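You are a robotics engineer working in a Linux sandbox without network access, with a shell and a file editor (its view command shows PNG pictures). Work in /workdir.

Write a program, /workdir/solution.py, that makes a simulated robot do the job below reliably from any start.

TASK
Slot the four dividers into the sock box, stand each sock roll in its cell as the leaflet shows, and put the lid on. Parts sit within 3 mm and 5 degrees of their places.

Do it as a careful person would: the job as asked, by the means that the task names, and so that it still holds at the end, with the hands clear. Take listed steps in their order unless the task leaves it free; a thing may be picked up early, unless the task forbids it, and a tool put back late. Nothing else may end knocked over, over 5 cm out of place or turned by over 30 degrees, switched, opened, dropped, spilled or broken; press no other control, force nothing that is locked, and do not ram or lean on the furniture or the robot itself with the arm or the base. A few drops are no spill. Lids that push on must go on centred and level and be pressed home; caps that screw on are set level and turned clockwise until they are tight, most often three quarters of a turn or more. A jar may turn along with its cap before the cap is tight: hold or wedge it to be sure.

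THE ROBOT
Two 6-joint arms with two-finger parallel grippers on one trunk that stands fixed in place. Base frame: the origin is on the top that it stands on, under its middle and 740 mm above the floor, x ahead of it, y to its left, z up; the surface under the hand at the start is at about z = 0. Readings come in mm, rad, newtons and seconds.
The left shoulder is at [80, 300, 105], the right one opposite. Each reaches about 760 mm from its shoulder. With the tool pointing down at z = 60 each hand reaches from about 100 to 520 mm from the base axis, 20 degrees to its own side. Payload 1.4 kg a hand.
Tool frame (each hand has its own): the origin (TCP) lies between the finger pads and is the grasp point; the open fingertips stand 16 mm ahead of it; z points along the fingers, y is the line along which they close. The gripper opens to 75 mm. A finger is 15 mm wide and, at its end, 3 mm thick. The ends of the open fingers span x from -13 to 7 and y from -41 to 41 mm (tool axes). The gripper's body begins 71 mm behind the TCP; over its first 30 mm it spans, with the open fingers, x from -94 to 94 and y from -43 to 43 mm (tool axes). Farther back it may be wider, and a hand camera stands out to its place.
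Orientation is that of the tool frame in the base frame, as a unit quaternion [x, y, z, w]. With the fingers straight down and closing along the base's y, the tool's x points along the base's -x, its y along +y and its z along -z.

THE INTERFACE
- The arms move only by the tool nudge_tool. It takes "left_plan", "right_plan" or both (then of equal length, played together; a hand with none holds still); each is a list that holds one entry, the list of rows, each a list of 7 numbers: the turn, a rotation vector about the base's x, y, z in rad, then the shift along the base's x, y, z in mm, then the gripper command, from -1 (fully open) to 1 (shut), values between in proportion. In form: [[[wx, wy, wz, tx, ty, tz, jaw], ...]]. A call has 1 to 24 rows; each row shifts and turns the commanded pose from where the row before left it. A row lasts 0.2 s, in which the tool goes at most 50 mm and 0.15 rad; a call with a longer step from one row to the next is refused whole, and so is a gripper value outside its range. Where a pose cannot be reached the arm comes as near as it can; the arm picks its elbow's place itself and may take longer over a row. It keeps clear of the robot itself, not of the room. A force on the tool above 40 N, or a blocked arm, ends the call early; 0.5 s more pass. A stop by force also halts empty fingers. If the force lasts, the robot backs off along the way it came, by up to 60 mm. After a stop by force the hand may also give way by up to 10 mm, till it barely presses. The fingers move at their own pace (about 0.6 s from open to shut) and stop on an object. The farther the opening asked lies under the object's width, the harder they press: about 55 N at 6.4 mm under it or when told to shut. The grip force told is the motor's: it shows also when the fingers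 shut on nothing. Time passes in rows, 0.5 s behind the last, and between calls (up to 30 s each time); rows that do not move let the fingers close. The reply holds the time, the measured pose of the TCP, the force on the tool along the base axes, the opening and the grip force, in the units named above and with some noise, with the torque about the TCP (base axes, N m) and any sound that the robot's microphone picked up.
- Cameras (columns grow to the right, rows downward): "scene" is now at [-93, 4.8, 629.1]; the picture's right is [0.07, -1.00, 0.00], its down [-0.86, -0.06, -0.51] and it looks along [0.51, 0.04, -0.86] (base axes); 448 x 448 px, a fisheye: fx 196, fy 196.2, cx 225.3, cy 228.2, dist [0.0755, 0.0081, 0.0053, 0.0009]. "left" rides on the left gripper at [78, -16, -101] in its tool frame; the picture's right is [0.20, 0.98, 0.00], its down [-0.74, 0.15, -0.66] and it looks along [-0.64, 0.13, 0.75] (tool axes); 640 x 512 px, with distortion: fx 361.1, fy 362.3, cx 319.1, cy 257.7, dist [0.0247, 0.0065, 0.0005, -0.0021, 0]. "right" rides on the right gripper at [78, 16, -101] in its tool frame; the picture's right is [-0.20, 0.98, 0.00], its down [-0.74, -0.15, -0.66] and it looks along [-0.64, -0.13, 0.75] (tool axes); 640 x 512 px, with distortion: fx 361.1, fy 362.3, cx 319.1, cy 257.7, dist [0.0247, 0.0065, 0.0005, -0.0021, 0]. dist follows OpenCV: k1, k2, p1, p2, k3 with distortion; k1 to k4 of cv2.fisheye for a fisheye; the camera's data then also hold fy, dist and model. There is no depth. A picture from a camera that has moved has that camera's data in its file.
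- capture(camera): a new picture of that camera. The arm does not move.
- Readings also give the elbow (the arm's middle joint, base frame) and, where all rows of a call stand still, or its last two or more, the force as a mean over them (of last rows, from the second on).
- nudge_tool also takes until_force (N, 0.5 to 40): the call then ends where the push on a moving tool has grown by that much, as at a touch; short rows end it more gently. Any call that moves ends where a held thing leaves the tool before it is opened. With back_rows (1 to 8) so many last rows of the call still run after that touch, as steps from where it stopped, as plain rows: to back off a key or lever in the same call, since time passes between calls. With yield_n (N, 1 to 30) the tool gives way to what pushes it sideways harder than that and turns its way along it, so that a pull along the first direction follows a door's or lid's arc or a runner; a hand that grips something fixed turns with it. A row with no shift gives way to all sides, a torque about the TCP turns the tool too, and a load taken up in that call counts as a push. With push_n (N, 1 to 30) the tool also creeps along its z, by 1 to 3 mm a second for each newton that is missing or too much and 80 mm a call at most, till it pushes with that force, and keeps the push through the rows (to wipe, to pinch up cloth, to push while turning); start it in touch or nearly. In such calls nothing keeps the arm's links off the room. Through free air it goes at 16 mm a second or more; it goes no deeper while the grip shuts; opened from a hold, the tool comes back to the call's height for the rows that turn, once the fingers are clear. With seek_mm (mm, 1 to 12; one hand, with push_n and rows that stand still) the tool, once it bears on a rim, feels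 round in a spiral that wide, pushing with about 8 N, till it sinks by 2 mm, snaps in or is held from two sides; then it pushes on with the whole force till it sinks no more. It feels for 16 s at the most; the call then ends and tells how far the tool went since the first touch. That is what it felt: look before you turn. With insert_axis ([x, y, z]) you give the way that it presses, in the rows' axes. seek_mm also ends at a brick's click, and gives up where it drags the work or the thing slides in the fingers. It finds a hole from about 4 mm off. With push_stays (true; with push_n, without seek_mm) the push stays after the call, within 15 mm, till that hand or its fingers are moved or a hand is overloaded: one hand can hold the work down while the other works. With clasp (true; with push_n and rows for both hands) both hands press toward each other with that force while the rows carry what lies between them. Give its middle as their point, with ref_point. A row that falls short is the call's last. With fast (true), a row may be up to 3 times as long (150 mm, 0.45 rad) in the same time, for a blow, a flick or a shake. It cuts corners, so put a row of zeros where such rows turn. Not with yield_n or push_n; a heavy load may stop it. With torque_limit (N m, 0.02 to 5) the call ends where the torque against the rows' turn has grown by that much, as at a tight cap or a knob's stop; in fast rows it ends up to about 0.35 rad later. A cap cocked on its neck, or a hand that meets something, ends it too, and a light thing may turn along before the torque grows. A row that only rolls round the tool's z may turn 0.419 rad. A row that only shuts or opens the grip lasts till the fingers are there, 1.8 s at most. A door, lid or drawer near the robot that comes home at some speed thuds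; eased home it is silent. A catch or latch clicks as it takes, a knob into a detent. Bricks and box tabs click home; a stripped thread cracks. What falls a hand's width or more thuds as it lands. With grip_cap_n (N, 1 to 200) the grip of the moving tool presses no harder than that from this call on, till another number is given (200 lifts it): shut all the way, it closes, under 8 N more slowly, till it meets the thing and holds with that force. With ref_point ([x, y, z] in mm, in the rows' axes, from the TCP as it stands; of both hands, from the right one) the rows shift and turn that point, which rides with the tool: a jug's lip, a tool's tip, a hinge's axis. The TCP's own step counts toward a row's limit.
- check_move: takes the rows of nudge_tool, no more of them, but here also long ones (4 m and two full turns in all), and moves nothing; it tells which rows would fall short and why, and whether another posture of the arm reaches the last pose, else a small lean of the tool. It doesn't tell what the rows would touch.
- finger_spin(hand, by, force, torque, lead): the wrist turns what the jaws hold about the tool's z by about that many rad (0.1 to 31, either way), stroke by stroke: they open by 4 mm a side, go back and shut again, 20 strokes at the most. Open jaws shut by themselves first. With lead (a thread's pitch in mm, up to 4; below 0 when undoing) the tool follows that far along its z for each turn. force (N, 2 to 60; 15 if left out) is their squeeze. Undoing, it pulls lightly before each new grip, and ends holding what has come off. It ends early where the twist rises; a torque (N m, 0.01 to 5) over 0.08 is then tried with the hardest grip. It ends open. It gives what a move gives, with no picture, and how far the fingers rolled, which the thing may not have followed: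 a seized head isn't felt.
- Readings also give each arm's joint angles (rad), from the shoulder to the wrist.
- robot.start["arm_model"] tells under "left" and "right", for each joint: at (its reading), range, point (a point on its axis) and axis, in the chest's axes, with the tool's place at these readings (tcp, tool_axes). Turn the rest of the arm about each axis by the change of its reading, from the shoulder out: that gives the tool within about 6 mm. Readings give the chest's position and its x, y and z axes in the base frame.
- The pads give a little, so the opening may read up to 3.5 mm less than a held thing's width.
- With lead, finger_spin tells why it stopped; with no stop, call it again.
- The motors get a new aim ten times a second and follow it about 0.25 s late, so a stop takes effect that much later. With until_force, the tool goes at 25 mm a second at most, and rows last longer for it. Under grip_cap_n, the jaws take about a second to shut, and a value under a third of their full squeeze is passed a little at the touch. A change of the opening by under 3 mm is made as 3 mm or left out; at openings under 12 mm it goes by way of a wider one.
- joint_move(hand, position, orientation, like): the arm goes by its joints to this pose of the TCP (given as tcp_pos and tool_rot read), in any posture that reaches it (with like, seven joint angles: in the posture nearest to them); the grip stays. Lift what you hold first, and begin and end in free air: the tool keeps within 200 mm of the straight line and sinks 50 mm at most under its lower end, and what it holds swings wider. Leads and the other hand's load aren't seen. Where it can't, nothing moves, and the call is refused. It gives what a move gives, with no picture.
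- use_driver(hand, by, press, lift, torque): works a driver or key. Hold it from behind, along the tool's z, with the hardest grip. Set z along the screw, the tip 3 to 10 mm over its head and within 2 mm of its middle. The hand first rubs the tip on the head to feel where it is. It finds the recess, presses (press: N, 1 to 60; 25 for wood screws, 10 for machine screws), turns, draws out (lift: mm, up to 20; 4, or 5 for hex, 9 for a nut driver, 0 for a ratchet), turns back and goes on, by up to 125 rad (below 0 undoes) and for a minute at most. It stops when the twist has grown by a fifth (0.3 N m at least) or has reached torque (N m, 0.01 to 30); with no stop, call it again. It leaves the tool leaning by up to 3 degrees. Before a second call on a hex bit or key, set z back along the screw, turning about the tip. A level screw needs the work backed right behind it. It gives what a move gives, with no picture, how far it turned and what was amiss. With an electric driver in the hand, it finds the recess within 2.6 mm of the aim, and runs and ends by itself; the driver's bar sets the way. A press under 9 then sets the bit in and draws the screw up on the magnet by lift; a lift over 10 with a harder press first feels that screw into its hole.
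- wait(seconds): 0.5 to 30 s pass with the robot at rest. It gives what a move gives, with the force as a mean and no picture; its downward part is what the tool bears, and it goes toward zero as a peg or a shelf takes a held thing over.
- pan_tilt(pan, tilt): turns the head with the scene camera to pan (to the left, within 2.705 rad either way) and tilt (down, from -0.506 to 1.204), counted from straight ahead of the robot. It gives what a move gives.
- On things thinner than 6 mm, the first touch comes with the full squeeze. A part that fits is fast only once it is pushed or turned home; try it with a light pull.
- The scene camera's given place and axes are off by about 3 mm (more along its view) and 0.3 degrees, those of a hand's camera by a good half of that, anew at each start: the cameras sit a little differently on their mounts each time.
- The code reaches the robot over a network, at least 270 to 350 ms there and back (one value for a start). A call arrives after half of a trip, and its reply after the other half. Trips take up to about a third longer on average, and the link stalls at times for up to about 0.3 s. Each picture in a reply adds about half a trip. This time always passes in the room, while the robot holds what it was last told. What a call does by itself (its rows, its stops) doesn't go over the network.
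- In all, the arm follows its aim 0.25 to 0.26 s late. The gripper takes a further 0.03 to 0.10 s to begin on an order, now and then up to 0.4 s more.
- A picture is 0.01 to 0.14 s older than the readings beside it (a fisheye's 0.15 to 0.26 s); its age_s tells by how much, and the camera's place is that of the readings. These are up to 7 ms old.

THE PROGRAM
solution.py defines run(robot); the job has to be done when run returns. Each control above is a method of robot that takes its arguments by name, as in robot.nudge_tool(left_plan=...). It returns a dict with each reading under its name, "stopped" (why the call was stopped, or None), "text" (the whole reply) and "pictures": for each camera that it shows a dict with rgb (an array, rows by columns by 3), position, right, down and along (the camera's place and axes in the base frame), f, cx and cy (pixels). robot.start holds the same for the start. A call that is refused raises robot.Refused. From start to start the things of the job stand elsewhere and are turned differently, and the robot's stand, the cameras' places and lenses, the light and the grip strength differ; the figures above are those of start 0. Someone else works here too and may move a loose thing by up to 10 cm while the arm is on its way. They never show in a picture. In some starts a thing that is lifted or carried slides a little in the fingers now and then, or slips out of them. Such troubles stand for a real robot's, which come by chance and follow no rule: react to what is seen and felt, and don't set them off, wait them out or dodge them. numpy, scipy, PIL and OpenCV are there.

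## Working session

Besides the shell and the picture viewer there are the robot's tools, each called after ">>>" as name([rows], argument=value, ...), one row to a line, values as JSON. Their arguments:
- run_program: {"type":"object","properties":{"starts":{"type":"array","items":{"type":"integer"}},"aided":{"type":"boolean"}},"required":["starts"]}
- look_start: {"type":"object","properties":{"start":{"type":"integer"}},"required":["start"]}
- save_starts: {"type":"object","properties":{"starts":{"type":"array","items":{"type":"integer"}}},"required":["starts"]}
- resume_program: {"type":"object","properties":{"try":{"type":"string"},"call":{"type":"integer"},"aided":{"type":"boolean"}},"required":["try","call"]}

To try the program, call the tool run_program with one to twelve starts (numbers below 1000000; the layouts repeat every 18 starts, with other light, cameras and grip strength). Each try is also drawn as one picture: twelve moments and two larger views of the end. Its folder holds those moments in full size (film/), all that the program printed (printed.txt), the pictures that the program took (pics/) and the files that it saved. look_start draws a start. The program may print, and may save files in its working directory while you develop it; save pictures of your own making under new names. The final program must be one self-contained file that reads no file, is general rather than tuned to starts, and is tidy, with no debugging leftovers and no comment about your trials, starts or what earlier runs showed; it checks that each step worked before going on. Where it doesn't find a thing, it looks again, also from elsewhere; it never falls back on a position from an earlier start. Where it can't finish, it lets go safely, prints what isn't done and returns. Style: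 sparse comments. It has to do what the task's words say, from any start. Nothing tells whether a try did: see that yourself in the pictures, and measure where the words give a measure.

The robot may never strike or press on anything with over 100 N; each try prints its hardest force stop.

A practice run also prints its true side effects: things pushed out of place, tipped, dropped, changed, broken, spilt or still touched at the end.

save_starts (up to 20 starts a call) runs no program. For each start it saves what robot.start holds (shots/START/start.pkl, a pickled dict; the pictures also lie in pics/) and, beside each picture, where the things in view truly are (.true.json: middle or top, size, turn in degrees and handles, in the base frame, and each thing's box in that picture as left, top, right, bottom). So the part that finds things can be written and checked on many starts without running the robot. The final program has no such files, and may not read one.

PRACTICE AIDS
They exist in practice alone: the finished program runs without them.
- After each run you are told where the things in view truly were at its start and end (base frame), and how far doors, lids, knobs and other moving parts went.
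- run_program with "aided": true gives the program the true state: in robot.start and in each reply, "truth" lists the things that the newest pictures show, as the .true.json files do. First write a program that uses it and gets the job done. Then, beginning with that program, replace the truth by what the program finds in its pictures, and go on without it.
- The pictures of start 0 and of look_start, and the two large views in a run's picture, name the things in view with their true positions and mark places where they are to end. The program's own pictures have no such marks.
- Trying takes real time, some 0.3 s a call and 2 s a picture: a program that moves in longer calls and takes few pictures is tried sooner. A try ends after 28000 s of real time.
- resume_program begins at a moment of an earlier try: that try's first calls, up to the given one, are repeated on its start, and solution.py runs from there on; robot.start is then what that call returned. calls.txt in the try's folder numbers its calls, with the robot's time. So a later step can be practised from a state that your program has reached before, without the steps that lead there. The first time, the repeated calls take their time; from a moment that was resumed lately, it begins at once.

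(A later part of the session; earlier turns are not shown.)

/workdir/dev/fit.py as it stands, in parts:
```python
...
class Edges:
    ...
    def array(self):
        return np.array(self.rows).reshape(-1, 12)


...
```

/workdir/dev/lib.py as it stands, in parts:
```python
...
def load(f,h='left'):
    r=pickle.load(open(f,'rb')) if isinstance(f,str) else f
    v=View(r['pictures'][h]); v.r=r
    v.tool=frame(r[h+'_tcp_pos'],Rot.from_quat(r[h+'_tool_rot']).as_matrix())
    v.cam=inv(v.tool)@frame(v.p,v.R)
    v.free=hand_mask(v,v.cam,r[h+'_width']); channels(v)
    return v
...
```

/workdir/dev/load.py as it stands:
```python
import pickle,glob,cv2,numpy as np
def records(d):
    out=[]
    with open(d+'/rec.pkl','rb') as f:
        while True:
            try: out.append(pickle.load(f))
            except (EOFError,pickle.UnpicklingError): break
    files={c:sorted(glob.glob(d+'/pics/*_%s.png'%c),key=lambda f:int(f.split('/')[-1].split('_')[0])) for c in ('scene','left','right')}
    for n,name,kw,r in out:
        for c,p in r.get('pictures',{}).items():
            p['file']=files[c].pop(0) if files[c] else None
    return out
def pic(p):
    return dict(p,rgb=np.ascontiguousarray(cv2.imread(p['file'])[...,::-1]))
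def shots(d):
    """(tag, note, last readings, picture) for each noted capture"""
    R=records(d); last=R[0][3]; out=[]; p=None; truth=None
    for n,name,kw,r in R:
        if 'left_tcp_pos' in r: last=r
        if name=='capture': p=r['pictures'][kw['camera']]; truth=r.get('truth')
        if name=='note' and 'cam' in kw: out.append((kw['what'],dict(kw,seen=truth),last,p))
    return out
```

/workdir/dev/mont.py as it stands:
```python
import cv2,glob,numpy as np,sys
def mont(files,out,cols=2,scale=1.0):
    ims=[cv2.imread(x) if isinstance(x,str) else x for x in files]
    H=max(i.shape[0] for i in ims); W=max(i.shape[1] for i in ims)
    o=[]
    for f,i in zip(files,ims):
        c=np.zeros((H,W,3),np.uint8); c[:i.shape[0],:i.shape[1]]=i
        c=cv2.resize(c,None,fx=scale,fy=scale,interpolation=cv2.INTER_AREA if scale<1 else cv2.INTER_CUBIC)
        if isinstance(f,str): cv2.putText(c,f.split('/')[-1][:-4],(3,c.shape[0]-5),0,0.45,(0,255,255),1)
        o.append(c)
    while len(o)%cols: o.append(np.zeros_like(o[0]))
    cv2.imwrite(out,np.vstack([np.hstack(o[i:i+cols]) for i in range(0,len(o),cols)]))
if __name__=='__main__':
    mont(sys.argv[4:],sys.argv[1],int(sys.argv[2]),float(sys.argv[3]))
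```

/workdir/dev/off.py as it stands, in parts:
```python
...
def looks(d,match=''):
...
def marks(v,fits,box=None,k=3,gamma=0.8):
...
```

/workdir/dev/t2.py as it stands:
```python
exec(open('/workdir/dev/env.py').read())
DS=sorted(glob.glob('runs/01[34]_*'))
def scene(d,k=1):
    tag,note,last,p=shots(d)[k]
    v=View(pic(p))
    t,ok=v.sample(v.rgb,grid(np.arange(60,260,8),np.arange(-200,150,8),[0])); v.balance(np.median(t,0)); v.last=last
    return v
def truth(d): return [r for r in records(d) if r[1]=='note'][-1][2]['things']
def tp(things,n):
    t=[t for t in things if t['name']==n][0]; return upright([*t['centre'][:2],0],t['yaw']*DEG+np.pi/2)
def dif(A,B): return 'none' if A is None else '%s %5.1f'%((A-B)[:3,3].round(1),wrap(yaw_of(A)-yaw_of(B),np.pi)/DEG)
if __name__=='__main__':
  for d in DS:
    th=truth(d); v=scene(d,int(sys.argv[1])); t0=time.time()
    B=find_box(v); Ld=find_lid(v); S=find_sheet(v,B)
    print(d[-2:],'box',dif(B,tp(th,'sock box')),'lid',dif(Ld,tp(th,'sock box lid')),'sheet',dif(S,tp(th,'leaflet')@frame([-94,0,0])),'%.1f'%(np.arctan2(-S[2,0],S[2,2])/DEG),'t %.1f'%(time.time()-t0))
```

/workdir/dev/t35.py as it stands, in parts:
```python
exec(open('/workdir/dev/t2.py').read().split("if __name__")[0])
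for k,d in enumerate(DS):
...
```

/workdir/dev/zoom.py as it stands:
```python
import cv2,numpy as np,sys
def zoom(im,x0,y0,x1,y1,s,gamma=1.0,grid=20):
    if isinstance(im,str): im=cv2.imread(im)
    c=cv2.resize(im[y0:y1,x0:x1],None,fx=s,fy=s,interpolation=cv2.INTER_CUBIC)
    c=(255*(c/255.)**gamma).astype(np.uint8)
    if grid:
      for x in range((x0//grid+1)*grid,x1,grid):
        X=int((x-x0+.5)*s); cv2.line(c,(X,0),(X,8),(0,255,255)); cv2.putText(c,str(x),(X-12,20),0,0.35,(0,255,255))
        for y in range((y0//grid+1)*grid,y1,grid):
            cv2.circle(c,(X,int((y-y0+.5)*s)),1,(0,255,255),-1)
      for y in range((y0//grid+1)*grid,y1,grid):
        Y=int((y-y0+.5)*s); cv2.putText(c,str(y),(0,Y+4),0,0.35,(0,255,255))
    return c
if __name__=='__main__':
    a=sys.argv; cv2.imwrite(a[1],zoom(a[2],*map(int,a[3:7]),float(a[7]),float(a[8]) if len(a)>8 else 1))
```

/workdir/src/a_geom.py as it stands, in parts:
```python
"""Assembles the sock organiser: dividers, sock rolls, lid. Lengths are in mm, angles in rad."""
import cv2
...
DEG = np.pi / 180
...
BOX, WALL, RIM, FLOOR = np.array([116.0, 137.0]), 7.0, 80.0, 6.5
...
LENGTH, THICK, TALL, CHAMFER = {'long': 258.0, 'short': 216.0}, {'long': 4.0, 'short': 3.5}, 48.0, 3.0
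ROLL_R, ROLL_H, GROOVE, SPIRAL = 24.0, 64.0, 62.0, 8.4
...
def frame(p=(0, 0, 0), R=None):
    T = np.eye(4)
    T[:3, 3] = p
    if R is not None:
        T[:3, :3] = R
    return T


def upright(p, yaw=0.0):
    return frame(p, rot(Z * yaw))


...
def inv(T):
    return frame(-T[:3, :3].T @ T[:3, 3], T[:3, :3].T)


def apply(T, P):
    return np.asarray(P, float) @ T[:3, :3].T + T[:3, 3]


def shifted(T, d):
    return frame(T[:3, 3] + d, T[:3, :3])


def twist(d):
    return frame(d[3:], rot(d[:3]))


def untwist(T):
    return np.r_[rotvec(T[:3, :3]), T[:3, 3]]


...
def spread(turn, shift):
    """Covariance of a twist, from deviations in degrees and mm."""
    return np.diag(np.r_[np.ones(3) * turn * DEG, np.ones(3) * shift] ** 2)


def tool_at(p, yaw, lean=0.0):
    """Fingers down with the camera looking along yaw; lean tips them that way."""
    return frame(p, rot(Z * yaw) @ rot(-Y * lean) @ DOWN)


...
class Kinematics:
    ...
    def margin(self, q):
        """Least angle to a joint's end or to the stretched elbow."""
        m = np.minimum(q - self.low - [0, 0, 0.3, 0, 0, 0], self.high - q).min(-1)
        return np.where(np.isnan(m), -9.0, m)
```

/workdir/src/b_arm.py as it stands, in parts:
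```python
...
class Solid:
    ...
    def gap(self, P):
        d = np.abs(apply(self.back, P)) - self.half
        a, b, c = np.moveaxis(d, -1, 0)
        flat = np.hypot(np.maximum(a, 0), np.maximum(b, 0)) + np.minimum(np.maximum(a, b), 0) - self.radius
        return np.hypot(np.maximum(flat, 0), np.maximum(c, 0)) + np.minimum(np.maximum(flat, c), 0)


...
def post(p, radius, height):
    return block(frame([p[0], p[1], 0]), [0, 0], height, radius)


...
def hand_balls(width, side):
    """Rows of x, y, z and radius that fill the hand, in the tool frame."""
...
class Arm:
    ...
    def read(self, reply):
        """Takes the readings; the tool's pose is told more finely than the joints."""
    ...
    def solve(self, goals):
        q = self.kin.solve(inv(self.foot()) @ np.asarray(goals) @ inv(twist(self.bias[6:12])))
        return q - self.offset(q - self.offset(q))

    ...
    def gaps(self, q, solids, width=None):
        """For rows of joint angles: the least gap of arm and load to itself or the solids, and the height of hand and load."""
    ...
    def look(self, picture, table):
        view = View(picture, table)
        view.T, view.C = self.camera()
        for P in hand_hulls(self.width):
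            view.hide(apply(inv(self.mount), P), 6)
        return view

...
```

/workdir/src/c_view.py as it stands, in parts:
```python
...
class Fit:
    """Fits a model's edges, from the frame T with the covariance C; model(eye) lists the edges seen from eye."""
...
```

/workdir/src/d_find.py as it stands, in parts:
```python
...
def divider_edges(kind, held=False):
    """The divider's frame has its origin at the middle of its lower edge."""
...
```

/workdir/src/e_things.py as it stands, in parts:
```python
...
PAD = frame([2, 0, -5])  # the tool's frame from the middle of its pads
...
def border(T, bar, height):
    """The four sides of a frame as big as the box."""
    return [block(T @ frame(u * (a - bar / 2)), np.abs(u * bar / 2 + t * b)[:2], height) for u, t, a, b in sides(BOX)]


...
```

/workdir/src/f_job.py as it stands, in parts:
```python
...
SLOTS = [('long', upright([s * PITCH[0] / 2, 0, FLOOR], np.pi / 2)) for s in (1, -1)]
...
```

```bash
cd /workdir && ls runs/020_start27 | tail -20; ls runs/020_start27/film; python3 dev/mont.py /tmp/m.png 4 0.62 runs/020_start27/dbg/{691,693,707,714,718,720,725,727}.jpg; grep -n "cover" runs/020_start27/log.txt | cut -c1-230; tail -12 runs/020_start27/log.txt | cut -c1-200
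```

```text
cp_156.pkl
cp_196.pkl
cp_297.pkl
cp_375.pkl
cp_418.pkl
cp_467.pkl
cp_494.pkl
cp_520.pkl
cp_622.pkl
cp_667.pkl
cp_689.pkl
cp_729.pkl
dbg
film
film.png
log.txt
pics
printed.txt
rec.pkl
solution.py
00_0s.png
01_47s.png
02_83s.png
03_141s.png
04_221s.png
05_306s.png
06_472s.png
07_616s.png
08_760s.png
09_940s.png
10_1100s.png
11_1354s.png
355:691 left  cover:1302                         box -- hits   0 share 0.00 strain  0.0 moved [-0.2  0.7 -0.6] [-0.1  0.   0.2] tcp [395.4 527.2 187.7] w 75.1 F [-5.1 -3.7 -3.5] rolls 1
358:693 left  cover:1305/take:1119               box -- hits   0 share 0.00 strain  0.0 moved [-0.  0. -0.] [-0.  0.  0.] tcp [453.7 580.   94.7] w 75.1 F [-9.7 -6.7 -3.3] rolls 1
359:     glide 696 cover:1305/take:1122/grasp:1128 left [-0.1  0.2 -0.1 -0.6 -0.7  1.9] F [-9.5 -8.5 -3.3]
360:     settle cover:1305/take:1122/grasp:1129 calls 2 from [-0.1  0.2 -0.1 -0.6 -0.7  1.9] to [-0.1 -0.2 -0.2 -0.7 -0.4  0.4] F [-9.9 -7.8 -2.1]
361:     settle cover:1305/take:1122/grasp:1131 calls 3 from [ 0.1 -0.4 -0.2 -0.8 -0.3 -1.7] to [ 0.1  0.1 -0.3 -0.6 -0.2 -0.4] F [9.9 8.7 1.2]
363:707 left  cover:1312                         box ok hits  99 share 0.95 strain  0.4 moved [ 0.1 -0.1 -0.1] [-0.1 -0.   0.1] tcp [331.5 282.4 143.8] w 26.9 F [5.6 0.6 0.9] rolls 1
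364:     glide 708 cover:1313 left [ 0.3 -0.1  0.3 -0.  -0.7 -0.9] F [-1.4 -0.8  1. ]
365:     settle cover:1314 calls 5 from [ 0.3 -0.1  0.3 -0.  -0.7 -0.9] to [-0.1 -0.   0.   0.1 -0.3 -0.3] F [4.6 0.2 0.5]
367:714 left  cover:1315                         box ok hits  85 share 0.89 strain  0.8 moved [-0.1  0.1 -0.2] [ 0.1  0.  -0.1] tcp [335.2 283.6 136.9] w 26.9 F [4.6 0.2 0.5] rolls 1
368:     glide 715 cover:1316 left [-0.1  0.1  0.1  0.8 -0.   0.3] F [ 3.8 -0.4  0.4]
369:     settle cover:1317 calls 2 from [-0.1  0.1  0.1  0.8 -0.   0.3] to [-0.1  0.1  0.1 -0.4 -0.1  0.1] F [ 5.3  0.4 -0.2]
371:718 left  cover:1318                         box -- hits   0 share 0.00 strain  0.0 moved [-0.   0.   0.1] [-0. -0. -0.] tcp [335.  282.9 115.5] w 26.9 F [ 5.3  0.4 -0.2] rolls 1
372:     glide 719 cover:1319 left [ 0.1  0.1  0.1  0.7 -0.7  1.2] F [ 4.4 -0.8 11.7]
374:720 left  cover:1320                         box -- hits   0 share 0.00 strain  0.0 moved [-0.  0.  0.] [-0. -0. -0.] tcp [335.1 283.9 106.6] w 26.9 F [ 4.4 -0.8 11.7] rolls 1
376:725 left  cover:1326                         box ok hits 125 share 0.51 strain 39.6 moved [ 1.1  0.4 -3.5] [0.1 0.6 0.3] tcp [254.4 277.3 212.4] w 74.8 F [-0.3  1.1 -3.4] rolls 1
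377:727 left  cover:1326                         box ok hits 130 share 0.50 strain 17.5 moved [ 0.  -0.5  0.8] [ 0.3  0.1 -0.3] tcp [285.8 337.9 186.6] w 74.8 F [-2.8 -2.  -3.7] rolls 1
714 left  cover:1315                         box ok hits  85 share 0.89 strain  0.8 moved [-0.1  0.1 -0.2] [ 0.1  0.  -0.1] tcp [335.2 283.6 136.9] w 26.9 F [4.6 0.2 0.5] rolls 1
     glide 715 cover:1316 left [-0.1  0.1  0.1  0.8 -0.   0.3] F [ 3.8 -0.4  0.4]
     settle cover:1317 calls 2 from [-0.1  0.1  0.1  0.8 -0.   0.3] to [-0.1  0.1  0.1 -0.4 -0.1  0.1] F [ 5.3  0.4 -0.2]
     fit 714: hits 74 share 0.75 strain 0.0 d [-0.   0.  -0.   0.   0.1 -0. ] sd [0.1 0.2 0.1 0.1 0.7 0.2]
718 left  cover:1318                         box -- hits   0 share 0.00 strain  0.0 moved [-0.   0.   0.1] [-0. -0. -0.] tcp [335.  282.9 115.5] w 26.9 F [ 5.3  0.4 -0.2] rolls 1
     glide 719 cover:1319 left [ 0.1  0.1  0.1  0.7 -0.7  1.2] F [ 4.4 -0.8 11.7]
     fit 718: hits 67 share 0.68 strain 0.0 d [-0.  0. -0.  0. -0.  0.] sd [0.1 0.2 0.1 0.1 0.7 0.2]
720 left  cover:1320                         box -- hits   0 share 0.00 strain  0.0 moved [-0.  0.  0.] [-0. -0. -0.] tcp [335.1 283.9 106.6] w 26.9 F [ 4.4 -0.8 11.7] rolls 1
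     fit 720: hits 66 share 0.68 strain 0.0 d [-0.   0.1 -0.  -0.1  0.   0. ] sd [0.1 0.2 0.2 0.2 0.8 0.2]
725 left  cover:1326                         box ok hits 125 share 0.51 strain 39.6 moved [ 1.1  0.4 -3.5] [0.1 0.6 0.3] tcp [254.4 277.3 212.4] w 74.8 F [-0.3  1.1 -3.4] rolls 1
727 left  cover:1326                         box ok hits 130 share 0.50 strain 17.5 moved [ 0.  -0.5  0.8] [ 0.3  0.1 -0.3] tcp [285.8 337.9 186.6] w 74.8 F [-2.8 -2.  -3.7] rolls 1
CHECKPOINT call 729 step 99 cpu 29
```

View /tmp/m.png

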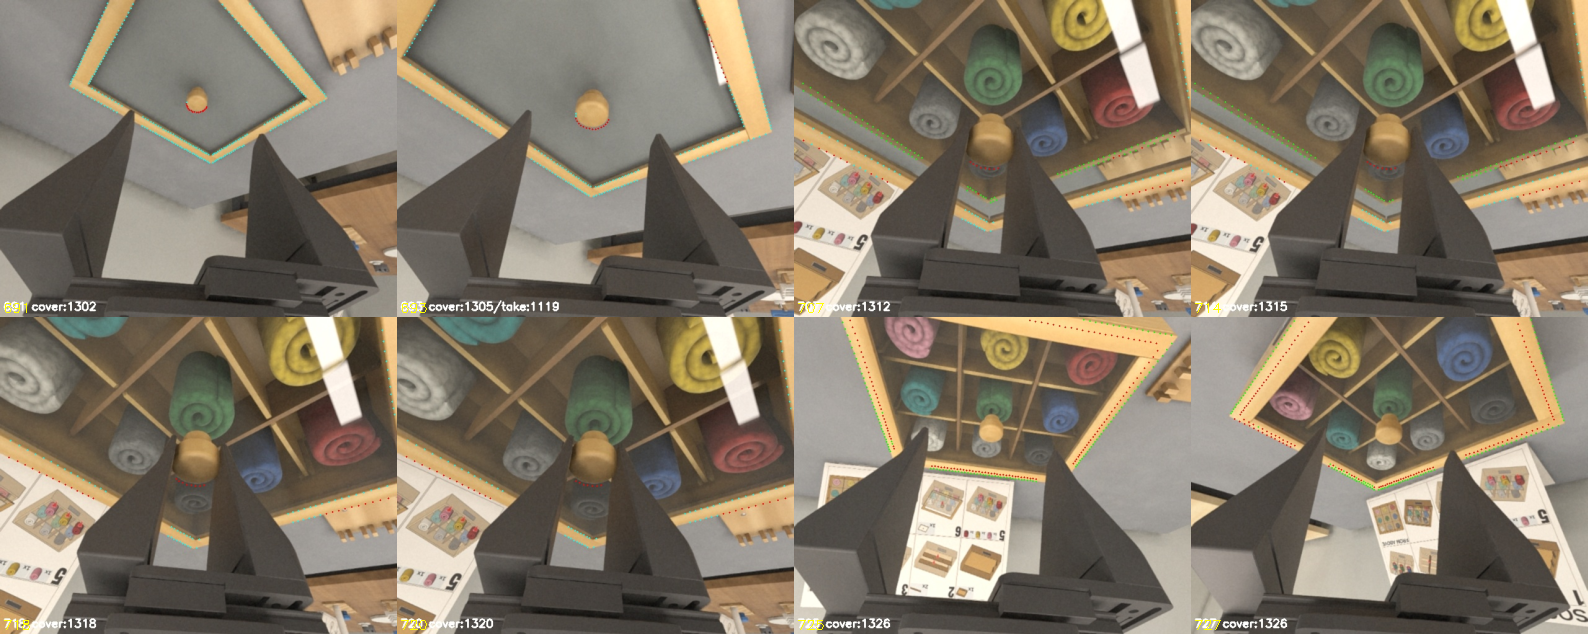

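View /workdir/runs/020_start27/film.png

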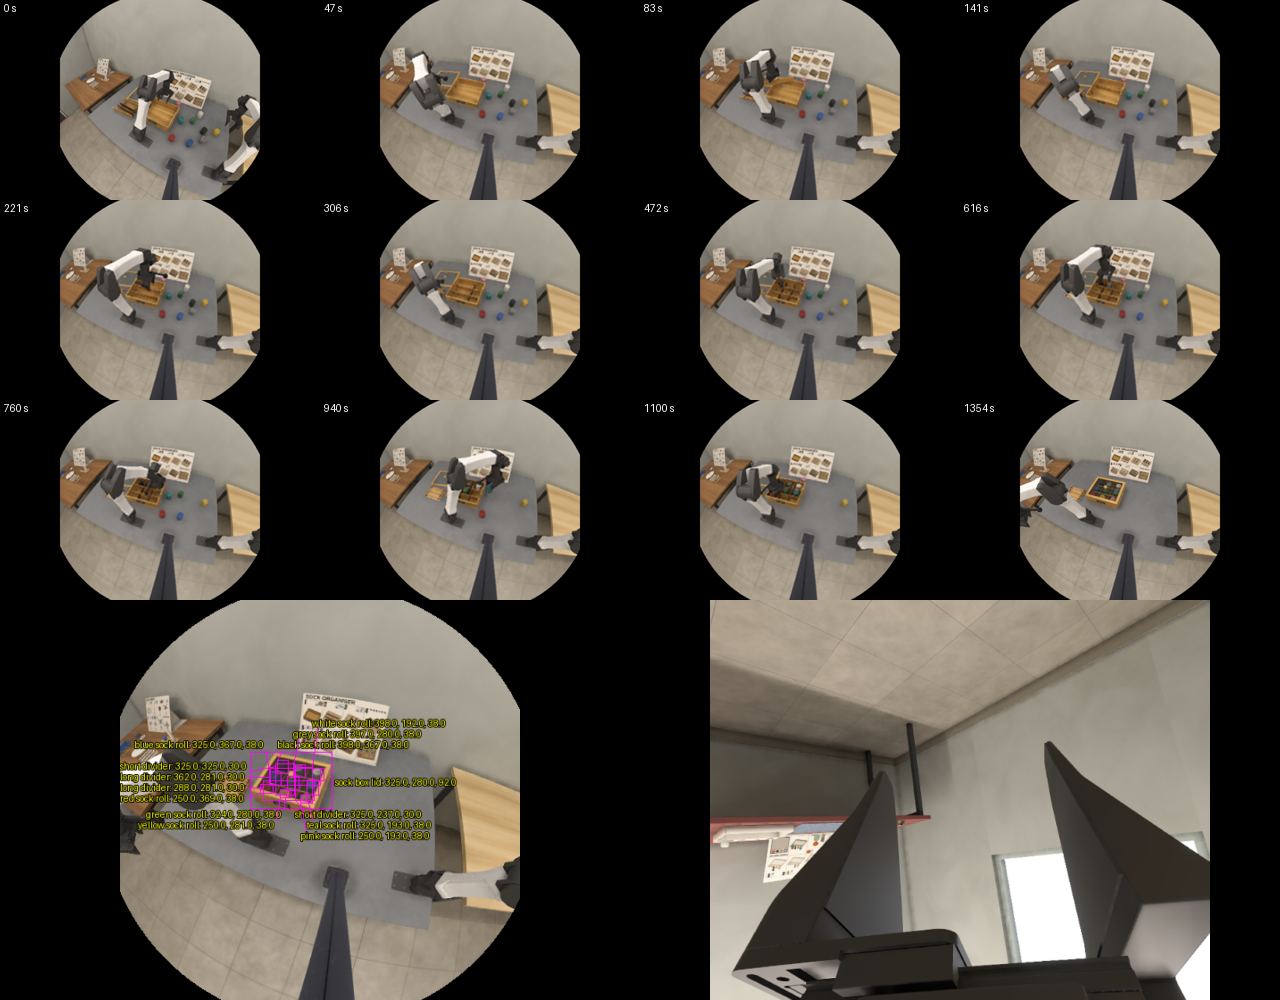

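```bash
cd /workdir && grep -h ROLL runs/020_start2*/log.txt | cut -c1-120; cat dev/env.py; cat > dev/t36.py <<'E'
exec(open('/workdir/dev/t2.py').read().split("if __name__")[0])
for d in DS:
    k=int(d[-2:])-18
    if k in (2,5,6,7,14,16,17):
        print('layout',k,[(t['name'].replace(' sock roll','').replace('sock ','').replace(' divider',''),*[int(x) for x in t['centre'][:2]],*([int(t['yaw'])] if 'roll' not in t['name'] else [])) for t in truth(d)])
E
python3 dev/t36.py; python3 - <<'E'
import pickle,glob
S=pickle.load(open(glob.glob('/workdir/shots/*/start.pkl')[0],'rb'))
print(S['arm_model']['left'])
E
```

```text
     ROLL black off [-0.3 -0.6  0. ] tool [ 0.4 -0.5 -0.1] score 0.54
     ROLL grey off [-2.7  1.9  0. ] tool [ 2.7  1.7 -0.5] score 0.55
     ROLL grey off [-1.   0.3  0. ] tool [ 1.   0.2 -0.2] score 0.56
     ROLL white off [-2.2  2.8  0. ] tool [ 2.8  2.1 -0.5] score 0.53
     ROLL white off [-1.2  0.4  0. ] tool [ 1.2  0.1 -0.2] score 0.50
     ROLL black off [-2.3 -0.5  0. ] tool [ 2.3 -0.2 -0.4] score 0.53
     ROLL black off [-2.2  0.2  0. ] tool [ 2.1  0.5 -0.4] score 0.53
     ROLL black off [-1.8  0.1  0. ] tool [ 1.7  0.4 -0.3] score 0.52
     ROLL black off [ 0.5 -0.7  0. ] tool [-0.3 -0.8  0.1] score 0.53
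     ROLL grey off [2.2 1.1 0. ] tool [-2.1  1.2  0.4] score 0.54
     ROLL grey off [ 3.8 -0.1  0. ] tool [-3.8  0.1  0.7] score 0.56
     ROLL grey off [-1.2 -0.2  0. ] tool [ 1.1 -0.2 -0.2] score 0.56
     ROLL white off [-1.5  1.1  0. ] tool [ 1.7  0.8 -0.3] score 0.50
     ROLL white off [-0.  -0.1  0. ] tool [-0.  -0.1  0. ] score 0.51
     ROLL blue off [-0.3  2.   0. ] tool [-0.1  2.   0. ] score 0.56
     ROLL blue off [1.  0.5 0. ] tool [-1.   0.3  0.2] score 0.54
     ROLL green off [0.6 0.8 0. ] tool [-0.5  0.8  0.1] score 0.54
     ROLL teal off [1.1 0.1 0. ] tool [-1.   0.4  0.2] score 0.55
     ROLL red off [-1.3  2.6  0. ] tool [ 0.8  2.8 -0.1] score 0.55
     ROLL red off [4.4 1.9 0. ] tool [-4.6  1.   0.8] score 0.53
     ROLL red off [1.5 0.9 0. ] tool [-1.6  0.6  0.3] score 0.53
     ROLL red off [0.4 1.7 0. ] tool [-0.7  1.6  0.1] score 0.54
     ROLL yellow off [-0.5  1.   0. ] tool [ 0.6  1.  -0.1] score 0.55
     ROLL pink off [-0.7  0.8  0. ] tool [ 0.9  0.5 -0.2] score 0.56
import sys,glob,pickle,json,time
sys.path.insert(0,'/workdir/dev')
for _f in sorted(glob.glob('/workdir/src/[a-y]_*.py')): exec(compile(open(_f).read(),_f,'exec'))
from load import *
from mont import mont
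from zoom import zoom
np.set_printoptions(precision=2,suppress=True,linewidth=190)
layout 2 [('long', 329, 642, -87), ('short', 194, 590, -90), ('long', 296, 590, -90), ('short', 228, 590, -90), ('black', 126, 54), ('grey', 48, -146), ('white', 360, 61), ('blue', 440, -52), ('green', 454, 94), ('teal', 488, 24), ('red', 283, -167), ('yellow', 114, 172), ('pink', 452, -188), ('box lid', 498, 611, 85), ('box', 325, 280, -90), ('leaflet', 665, 238, -90)]
layout 5 [('long', 132, 479, -103), ('short', 194, 490, -90), ('long', 373, 509, -86), ('short', 228, 490, -90), ('black', 490, 12), ('grey', 324, -44), ('white', 512, 174), ('blue', 146, -34), ('green', 383, -206), ('teal', 331, -125), ('red', 484, -106), ('yellow', 59, 156), ('pink', 463, -284), ('box lid', 556, 549, 10), ('box', 325, 180, -90), ('leaflet', 674, 120, -90)]
layout 6 [('long', 169, 593, -90), ('short', 194, 590, -90), ('long', 351, 567, -95), ('short', 228, 590, -90), ('black', 94, -31), ('grey', 463, 20), ('white', 477, -101), ('blue', 160, 319), ('green', 516, -214), ('teal', 120, 193), ('red', 343, -145), ('yellow', 240, -54), ('pink', 497, 97), ('box lid', 592, 621, -176), ('box', 325, 280, -90), ('leaflet', 647, 192, -88), ('white', 517, -22)]
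layout 7 [('long', 262, 590, -90), ('short', 194, 590, -90), ('long', 309, 568, -90), ('short', 228, 590, -90), ('black', 413, 71), ('grey', 378, -121), ('white', 265, 67), ('blue', 106, -84), ('green', 272, -56), ('teal', 119, 194), ('red', 479, -24), ('yellow', 86, 106), ('pink', 491, 173), ('box lid', 522, 713, 158), ('box', 325, 280, -90), ('leaflet', 674, 220, -90)]
layout 14 [('long', 262, 540, -90), ('short', 194, 540, -90), ('long', 304, 535, -85), ('short', 228, 540, -90), ('black', 76, -110), ('grey', 108, 81), ('white', 369, -121), ('blue', 201, 4), ('green', 487, -216), ('teal', 387, -12), ('red', 503, 192), ('yellow', 204, -86), ('pink', 482, 115), ('box lid', 517, 628, 34), ('box', 325, 230, -90), ('leaflet', 660, 157, -87)]
layout 16 [('long', 532, 444, -135), ('short', 484, 492, -135), ('long', 613, 428, -119), ('short', 508, 468, -135), ('black', 108, 87), ('grey', -61, -71), ('white', 288, -30), ('blue', 364, -90), ('green', 221, -79), ('teal', 201, -198), ('red', 565, 136), ('yellow', 20, 169), ('pink', 123, -160), ('box lid', 783, 250, -20), ('leaflet', 498, -181, -134), ('box', 357, 180, -135)]
layout 17 [('long', 262, 580, -90), ('short', 194, 590, -90), ('long', 327, 594, -91), ('short', 228, 590, -90), ('black', 296, -39), ('grey', 218, -90), ('white', 502, 199), ('blue', 370, -199), ('green', 493, -82), ('teal', 267, 93), ('red', 385, 24), ('yellow', 145, 239), ('pink', 80, 97), ('box lid', 490, 688, -83), ('box', 325, 280, -90), ('leaflet', 667, 194, -92)]
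{'at': [0.00524, 0.43302, 0.0, 1.27322, 1.42681, 1.56102, 0.01204], 'range': [[-2.58309, 3.01942], [-1.53589, 2.05949], [0.0, 0.0], [0.03491, 3.05433], [-1.53589, 1.53589], [0.03491, 3.10669], [-2.05949, 2.05949]], 'point': [[60.0, 300.0, -40.9], [80.0, 299.9, 0.0], [80.0, 299.9, 0.0], [190.8, 299.3, 239.7], [441.6, 298.0, 266.1], [481.8, 297.8, 192.4], [442.6, 297.6, 156.8]], 'axis': [[0.0, 0.0, -1.0], [0.0053, 1.0, 0.0], [0.0, 0.0, 0.0], [0.0053, 1.0, 0.0], [0.0053, 1.0, 0.0], [1.0, -0.0053, 0.0086], [-0.0085, 0.0098, 0.9999]], 'slides': [False, False, False, False, False, False, False], 'tcp': [399.7, 296.1, 25.4], 'tool_axes': [[-0.9999, -0.0067, -0.0084], [-0.0066, 0.9999, -0.0099], [0.0085, -0.0098, -0.9999]]}
```

```bash
cd /workdir && cat > dev/t37.py <<'E'
exec(open('/workdir/dev/t2.py').read().split("if __name__")[0])
d=[d for d in DS if int(d[-2:])-18==6][0]
R=records(d)
class Rb: pass
rb=Rb(); rb.start=dict(R[0][3]); rb.start['pictures']={c:pic(p) for c,p in rb.start['pictures'].items()}
A=[Arm(rb,h,np.array([0,0,105.])) for h in ('left','right')]
box=upright([325,280,0]); roll=frame([160,319,0])
for a in A:
    out=[]
    for lean in range(-40,46,5):
        for yaw in range(-180,180,15):
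            T=roll@tool_at([0,0,ROLL_H-15],yaw*DEG,lean*DEG)@PAD
            q=a.solve([T,shifted(T,Z*15)]); m=a.kin.margin(q).min()
            if m>0:
                g0=a.gaps(q[:1],[],60)[0]; g1=min(np.min([s.gap(apply(T,hand_balls(60,a.side)[:,:3]))-hand_balls(60,a.side)[:,3] for s in border(box,WALL,RIM)]),99)
                b=hand_balls(60,a.side); g2=(post(A[0].kin.base,55,130).gap(apply(T,b[:,:3]))-b[:,3]).min()
                out.append((min(g0[0],g1,g2),lean,yaw,m,g0[0],g1,g2,q[0]))
    print(a.name,len(out))
    for o in sorted(out,key=lambda o:-o[0])[:14]: print('  gap %.0f lean %d yaw %d margin %.2f own %.0f box %.0f post %.0f'%o[:7],o[7])
E
python3 dev/t37.py; ls runs/013_start24 runs/013_start24/film
```

```text
left 297
  gap -0 lean 5 yaw 45 margin 0.32 own 4 box -0 post 4 [-0.31 -0.62  2.52  1.16  1.61  0.47]
  gap -1 lean 10 yaw 45 margin 0.33 own -1 box 3 post -0 [-0.25 -0.71  2.55  1.15  1.66  0.53]
  gap -3 lean -15 yaw 75 margin 0.24 own -1 box -3 post 9 [-0.69 -0.33  2.46  1.23  1.42  0.6 ]
  gap -3 lean 0 yaw 45 margin 0.30 own 9 box -3 post 9 [-0.36 -0.52  2.49  1.17  1.57  0.43]
  gap -3 lean 0 yaw 60 margin 0.29 own -2 box -3 post 7 [-0.43 -0.55  2.5   1.18  1.57  0.62]
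  gap -4 lean -10 yaw 75 margin 0.25 own -4 box -2 post 6 [-0.64 -0.42  2.48  1.22  1.46  0.66]
  gap -5 lean -25 yaw 90 margin 0.21 own -4 box -5 post 4 [-0.91 -0.23  2.47  1.25  1.31  0.61]
  gap -5 lean -5 yaw 60 margin 0.27 own 2 box -5 post 12 [-0.49 -0.46  2.47  1.2   1.52  0.56]
  gap -6 lean -5 yaw -45 margin 0.27 own -2 box -6 post 7 [ 0.15 -0.48  2.48  1.2   1.62 -0.63]
  gap -6 lean -5 yaw 45 margin 0.28 own 9 box -6 post 15 [-0.4  -0.43  2.46  1.19  1.54  0.38]
  gap -6 lean 0 yaw -45 margin 0.28 own -6 box -3 post 3 [ 0.08 -0.56  2.51  1.19  1.57 -0.7 ]
  gap -6 lean 5 yaw 60 margin 0.30 own -6 box -1 post 2 [-0.36 -0.63  2.52  1.18  1.63  0.69]
  gap -7 lean -10 yaw 60 margin 0.26 own 6 box -7 post 16 [-0.54 -0.37  2.45  1.21  1.49  0.5 ]
  gap -7 lean -30 yaw 0 margin 0.15 own -5 box -7 post 32 [-0.09  0.08  2.26  1.32  1.61 -0.07]
right 6
  gap -8 lean 45 yaw 105 margin 0.35 own 60 box -8 post -7 [ 1.34  0.99  0.76  0.65  1.23 -0.36]
  gap -12 lean 40 yaw 90 margin 0.11 own 60 box -2 post -12 [ 1.39  1.07  0.58  0.78  1.45 -0.14]
  gap -13 lean 45 yaw 90 margin 0.51 own 60 box -4 post -13 [ 1.38  0.92  0.91  0.52  1.44 -0.13]
  gap -21 lean 40 yaw 75 margin 0.15 own 60 box 6 post -21 [1.42 1.05 0.61 0.77 1.65 0.09]
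  gap -21 lean 45 yaw 75 margin 0.53 own 60 box 6 post -21 [1.43 0.91 0.92 0.51 1.65 0.08]
  gap -30 lean 45 yaw 60 margin 0.40 own 60 box 15 post -30 [1.47 0.97 0.81 0.61 1.87 0.31]
runs/013_start24:
calls.txt
film
film.png
pics
printed.txt
rec.pkl
solution.py
tab.pkl

runs/013_start24/film:
00_0s.png
01_12s.png
02_17s.png
03_24s.png
04_37s.png
05_43s.png
06_56s.png
07_62s.png
08_76s.png
09_92s.png
10_99s.png
11_105s.png
```

>>> look_start(start=24)

```text
t: 0.0
left_tcp_pos: [399.8, 296.9, 123.4]
left_tool_rot: [-0.004, 1.0, -0.003, 0.004]
left_wrist_force: [0.7, -0.7, 0.4]
left_wrist_torque: [-0.01, 0.01, 0.01]
left_width: 74.9
left_grip_force: 0.0
left_joint angles: [0.003, 0.429, 0.0, 1.306, 1.396, 1.564, 0.01]
left_elbow: [190.1, 299.0, 344.9]
right_tcp_pos: [399.6, -296.7, 122.8]
right_tool_rot: [0.005, 1.0, 0.004, 0.004]
right_wrist_force: [-1.8, 0.7, -0.6]
right_wrist_torque: [0.01, -0.05, -0.01]
right_width: 74.9
right_grip_force: 0.0
right_joint angles: [0.003, 0.431, 0.0, 1.307, 1.396, 1.562, 0.014]
right_elbow: [190.0, -298.8, 345.0]
chest position: [0.2, 0.1, 105.1]
chest axes: [[1.0, 0.0, 0.0], [0.0, 1.0, 0.0], [0.0, 0.0, 1.0]]
head pan, tilt: [0.178, 1.182]
pictures: runs/021_start24/pics/000_scene.png, runs/021_start24/pics/000_right.png, runs/021_start24/pics/000_left.png
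```

```bash
cd /workdir && python3 - <<'E'
import cv2,glob,numpy as np
fs=sorted(glob.glob('runs/013_start24/pics/*scene*.png')); print(fs)
o=[]
for f in fs[:3]:
    i=cv2.imread(f); o.append(cv2.resize(i[130:400,40:310],None,fx=2.2,fy=2.2,interpolation=cv2.INTER_CUBIC))
cv2.imwrite('/tmp/m.png',np.hstack(o))
E
```

```text
['runs/013_start24/pics/000_scene.png', 'runs/013_start24/pics/005_scene.png', 'runs/013_start24/pics/010_scene.png']
```

View /tmp/m.png

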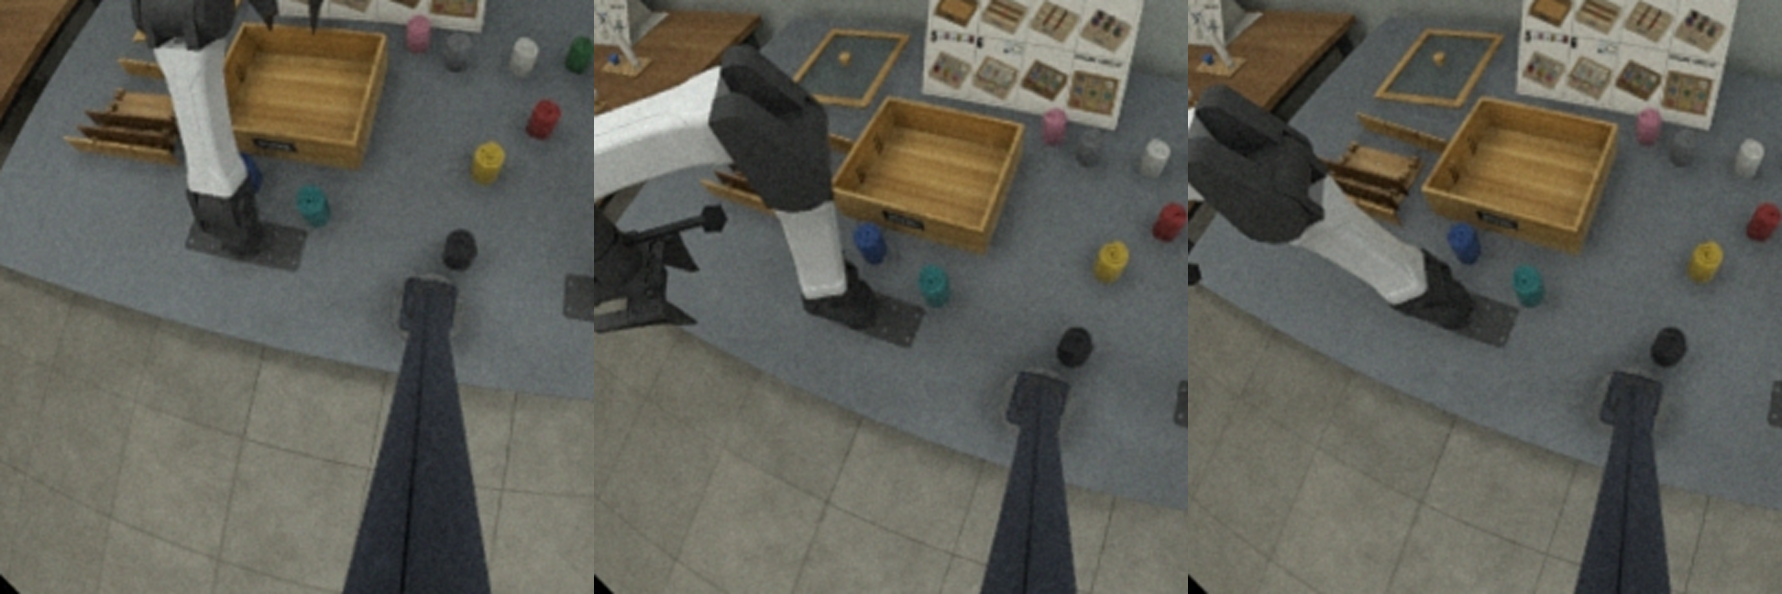

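```bash
cd /workdir && sed -i 's/ROLL_H-15\]/ROLL_H-float(sys.argv[1])]/; s/for a in A:/for a in A[:1]:/; s/\[:14\]/[:6]/' dev/t37.py && python3 dev/t37.py 8 && python3 dev/t37.py 4 && cat > dev/t38.py <<'E'
exec(open('/workdir/dev/t37.py').read().split("box=upright")[0])
a=A[0]
for z,name in ((29,'knob'),(12,'tip low')):
  for lean in range(0,61,10):
    rs=np.arange(400,820,5.)
    T=[tool_at(a.kin.base+[r,0,z],0,lean*DEG)@(PAD if name=='knob' else frame([0,0,-16])) for r in rs]
    q=a.solve(T); m=a.kin.margin(q); g=a.gaps(q,[],0 if name!='knob' else 54)
    k=np.where(m>0.04)[0].max(); k0=np.where(m>-0.2)[0].max()
    b=hand_balls(54,1); low=(apply(T[k],b[:,:3])[:,2]-b[:,3])
    print(name,lean,'max r',rs[k],rs[k0],'body low %.0f'%low[30:].min(),'finger root low %.0f'%low[10:15].min(),q[k])
E
python3 dev/t38.py; python3 - <<'E'
import cv2,glob,numpy as np
fs=sorted(glob.glob('/workdir/runs/014_start34/pics/*scene*.png'))
a=cv2.resize(cv2.imread(fs[1])[60:360,70:370],None,fx=2.4,fy=2.4,interpolation=cv2.INTER_CUBIC)
b=cv2.imread('/workdir/runs/020_start27/pics/693_left.png')
cv2.imwrite('/tmp/m.png',np.hstack([a,cv2.resize(b,(900,720))]))
E
```

```text
left 293
  gap 5 lean 5 yaw 45 margin 0.29 own 5 box 5 post 9 [-0.31 -0.62  2.49  1.19  1.61  0.47]
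  gap 2 lean 0 yaw 45 margin 0.27 own 9 box 2 post 15 [-0.36 -0.53  2.46  1.2   1.57  0.43]
  gap 1 lean 10 yaw 45 margin 0.30 own 1 box 8 post 3 [-0.25 -0.71  2.52  1.18  1.66  0.53]
  gap -0 lean -5 yaw 60 margin 0.24 own 2 box -0 post 12 [-0.49 -0.47  2.45  1.23  1.52  0.56]
  gap -0 lean -5 yaw 45 margin 0.25 own 10 box -0 post 21 [-0.4  -0.43  2.43  1.22  1.54  0.38]
  gap -2 lean 0 yaw 60 margin 0.26 own -2 box 2 post 7 [-0.43 -0.55  2.47  1.21  1.57  0.62]
left 289
  gap 6 lean 0 yaw 45 margin 0.26 own 9 box 6 post 18 [-0.36 -0.53  2.45  1.22  1.57  0.43]
  gap 6 lean 5 yaw 45 margin 0.27 own 6 box 8 post 12 [-0.31 -0.62  2.48  1.2   1.61  0.47]
  gap 3 lean -5 yaw 45 margin 0.24 own 11 box 3 post 23 [-0.4  -0.44  2.42  1.24  1.54  0.38]
  gap 2 lean -5 yaw 60 margin 0.23 own 2 box 4 post 12 [-0.49 -0.47  2.44  1.24  1.52  0.56]
  gap 2 lean 10 yaw 45 margin 0.28 own 2 box 9 post 6 [-0.25 -0.71  2.5   1.19  1.66  0.53]
  gap 1 lean -10 yaw 60 margin 0.21 own 6 box 1 post 16 [-0.54 -0.38  2.41  1.26  1.49  0.5 ]
knob 0 max r 455.0 465.0 body low 103 finger root low 67 [0.   1.02 0.64 1.47 1.57 0.  ]
knob 10 max r 505.0 505.0 body low 97 finger root low 66 [0.   1.11 0.44 1.4  1.57 0.  ]
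knob 20 max r 550.0 550.0 body low 79 finger root low 64 [0.   1.13 0.42 1.22 1.57 0.  ]
knob 30 max r 595.0 595.0 body low 59 finger root low 60 [0.   1.14 0.45 1.01 1.57 0.  ]
knob 40 max r 640.0 640.0 body low 37 finger root low 55 [0.   1.18 0.44 0.8  1.57 0.  ]
knob 50 max r 680.0 680.0 body low 14 finger root low 49 [0.   1.2  0.5  0.55 1.57 0.  ]
knob 60 max r 715.0 720.0 body low -9 finger root low 42 [0.   1.24 0.54 0.29 1.57 0.  ]
tip low 0 max r 455.0 465.0 body low 97 finger root low 61 [0.   1.03 0.64 1.46 1.57 0.  ]
tip low 10 max r 505.0 510.0 body low 92 finger root low 60 [0.   1.09 0.5  1.36 1.57 0.  ]
tip low 20 max r 550.0 555.0 body low 73 finger root low 58 [0.   1.08 0.54 1.15 1.57 0.  ]
tip low 30 max r 600.0 600.0 body low 52 finger root low 54 [0.   1.14 0.47 0.99 1.57 0.  ]
tip low 40 max r 645.0 650.0 body low 29 finger root low 48 [0.   1.15 0.52 0.75 1.57 0.  ]
tip low 50 max r 690.0 690.0 body low 5 finger root low 41 [0.   1.23 0.47 0.55 1.57 0.  ]
tip low 60 max r 725.0 730.0 body low -19 finger root low 32 [0.   1.26 0.54 0.27 1.57 0.  ][ WARN:0@0.016] global loadsave.cpp:275 findDecoder imread_('/workdir/runs/020_start27/pics/693_left.png'): can't open/read file: check file path/integrity
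Traceback (most recent call last):
  File "<stdin>", line 5, in <module>
cv2.error: OpenCV(4.12.0) /io/opencv/modules/imgproc/src/resize.cpp:4208: error: (-215:Assertion failed) !ssize.empty() in function 'resize'
```

```bash
cd /workdir && cat > dev/t39.py <<'E'
exec(open('/workdir/dev/off.py').read())
ims=[]
for d in ('runs/020_start27','runs/020_start25'):
  for n,tag,job,arm in looks(d,'slot:1205'):
    v=job.look(arm); th=[t for t in job.things if t.placed]
    k=len(th); kind,place=SLOTS[k-1]; T=job.box@place
    for mode in (False,True):
      for off in ([0,0,0,0,0,0],[0,0,1.5*DEG,0,3.5,0],[0,1.5*DEG,0,0,0,4]):
        f=Fit(v,divider_edges(kind,mode),T@twist(np.array(off,float)),spread([0.5,1.5,1.2],[0.7,3,4]),30)
        e=untwist(inv(T)@f.T); ends=apply(inv(T)@f.T,[[s*LENGTH[kind]/2,0,TALL] for s in (1,-1)])-[[s*LENGTH[kind]/2,0,TALL] for s in (1,-1)]
        print(n,kind,mode,'hits',f.hits,'share %.2f'%f.share,ends.ravel(),'sd',np.sqrt(np.diag(f.C))/([DEG]*3+[1]*3)) if off[5] or not off[2] and not mode else 0
        if not mode and not any(off): ims.append(marks(v,[f],None,1))
mont(ims[:6],'/tmp/m.png',3,0.9)
E
python3 dev/t39.py
```

```text
66 long False hits 158 share 0.88 [-1.19  0.99  4.71 -1.1   0.21 -1.89] sd [0.37 1.   0.12 0.7  0.38 1.73]
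66 long False hits 157 share 0.88 [-0.91  0.88  3.67 -0.86  0.23 -1.59] sd [0.37 1.01 0.12 0.7  0.38 1.74]
66 long True hits 242 share 0.95 [-0.15  0.72  1.56 -0.15  0.3   0.36] sd [0.12 0.92 0.1  0.69 0.15 1.58]
112 long False hits 163 share 0.92 [ 0.05  0.32 -0.01  0.05  0.02  0.57] sd [0.38 1.07 0.14 0.69 0.4  1.79]
112 long False hits 168 share 0.94 [ 1.04  0.4  -0.76  1.12 -0.59  5.6 ] sd [0.39 1.05 0.14 0.69 0.4  1.78]
112 long True hits 230 share 0.89 [ 1.72 -3.8  -0.    1.91 -5.1   9.77] sd [0.11 1.07 0.04 0.7  0.07 1.8 ]
156 short False hits 133 share 0.80 [ 0.43  0.48  1.32  0.44 -0.05  3.37] sd [0.41 0.31 0.07 0.67 0.35 0.88]
156 short False hits 132 share 0.79 [ 0.25  0.47  1.45  0.27 -0.12  3.99] sd [0.41 0.31 0.07 0.67 0.36 0.87]
156 short True hits 165 share 0.69 [-0.26 -0.05  5.75 -0.26 -0.27  5.55] sd [0.16 0.32 0.06 0.66 0.14 0.9 ]
196 short False hits 128 share 0.76 [ 0.43  1.02  1.38  0.45 -0.13  3.37] sd [0.39 0.32 0.06 0.67 0.33 0.95]
196 short False hits 130 share 0.77 [ 0.25  1.02  1.53  0.26 -0.2   4.02] sd [0.39 0.33 0.06 0.67 0.34 0.98]
196 short True hits 174 share 0.72 [ 0.05  0.97  2.99  0.06 -0.17  4.63] sd [0.15 0.31 0.06 0.66 0.13 0.88]
64 long False hits 165 share 0.95 [-0.41  0.74  2.01 -0.4  -0.09 -0.34] sd [0.37 0.95 0.11 0.7  0.37 1.63]
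64 long False hits 164 share 0.95 [-0.22  0.64  1.15 -0.22 -0.08 -0.18] sd [0.37 0.96 0.11 0.7  0.37 1.64]
64 long True hits 235 share 0.95 [-0.07  0.64  0.62 -0.07 -0.07  0.27] sd [0.11 0.84 0.09 0.69 0.13 1.47]
108 long False hits 169 share 0.98 [-0.44  0.09  0.   -0.43  0.06 -2.38] sd [0.36 0.97 0.13 0.69 0.38 1.64]
108 long False hits 170 share 0.99 [ 0.36  0.15 -0.55  0.38 -0.49  1.86] sd [0.36 0.96 0.13 0.7  0.38 1.65]
108 long True hits 228 share 0.91 [ 2.4  -3.5  -4.32  2.82 -5.44 10.21] sd [0.11 0.93 0.04 0.7  0.07 1.64]
145 short False hits 143 share 0.86 [0.27 1.31 1.14 0.28 0.51 2.92] sd [0.37 0.32 0.07 0.66 0.32 0.9 ]
145 short False hits 142 share 0.86 [0.09 1.29 1.28 0.11 0.41 3.58] sd [0.37 0.32 0.07 0.66 0.32 0.9 ]
145 short True hits 178 share 0.75 [-0.41  0.84  5.68 -0.41  0.12  5.14] sd [0.15 0.32 0.06 0.66 0.14 0.9 ]
184 short False hits 146 share 0.87 [ 0.28  0.83  1.49  0.29 -0.21  3.36] sd [0.36 0.32 0.07 0.66 0.31 0.92]
184 short False hits 141 share 0.84 [ 0.15  0.79  1.51  0.16 -0.17  3.85] sd [0.36 0.32 0.07 0.67 0.32 0.92]
184 short True hits 174 share 0.73 [-0.32  0.46  5.42 -0.31 -0.62  5.25] sd [0.16 0.32 0.06 0.66 0.14 0.88]
```

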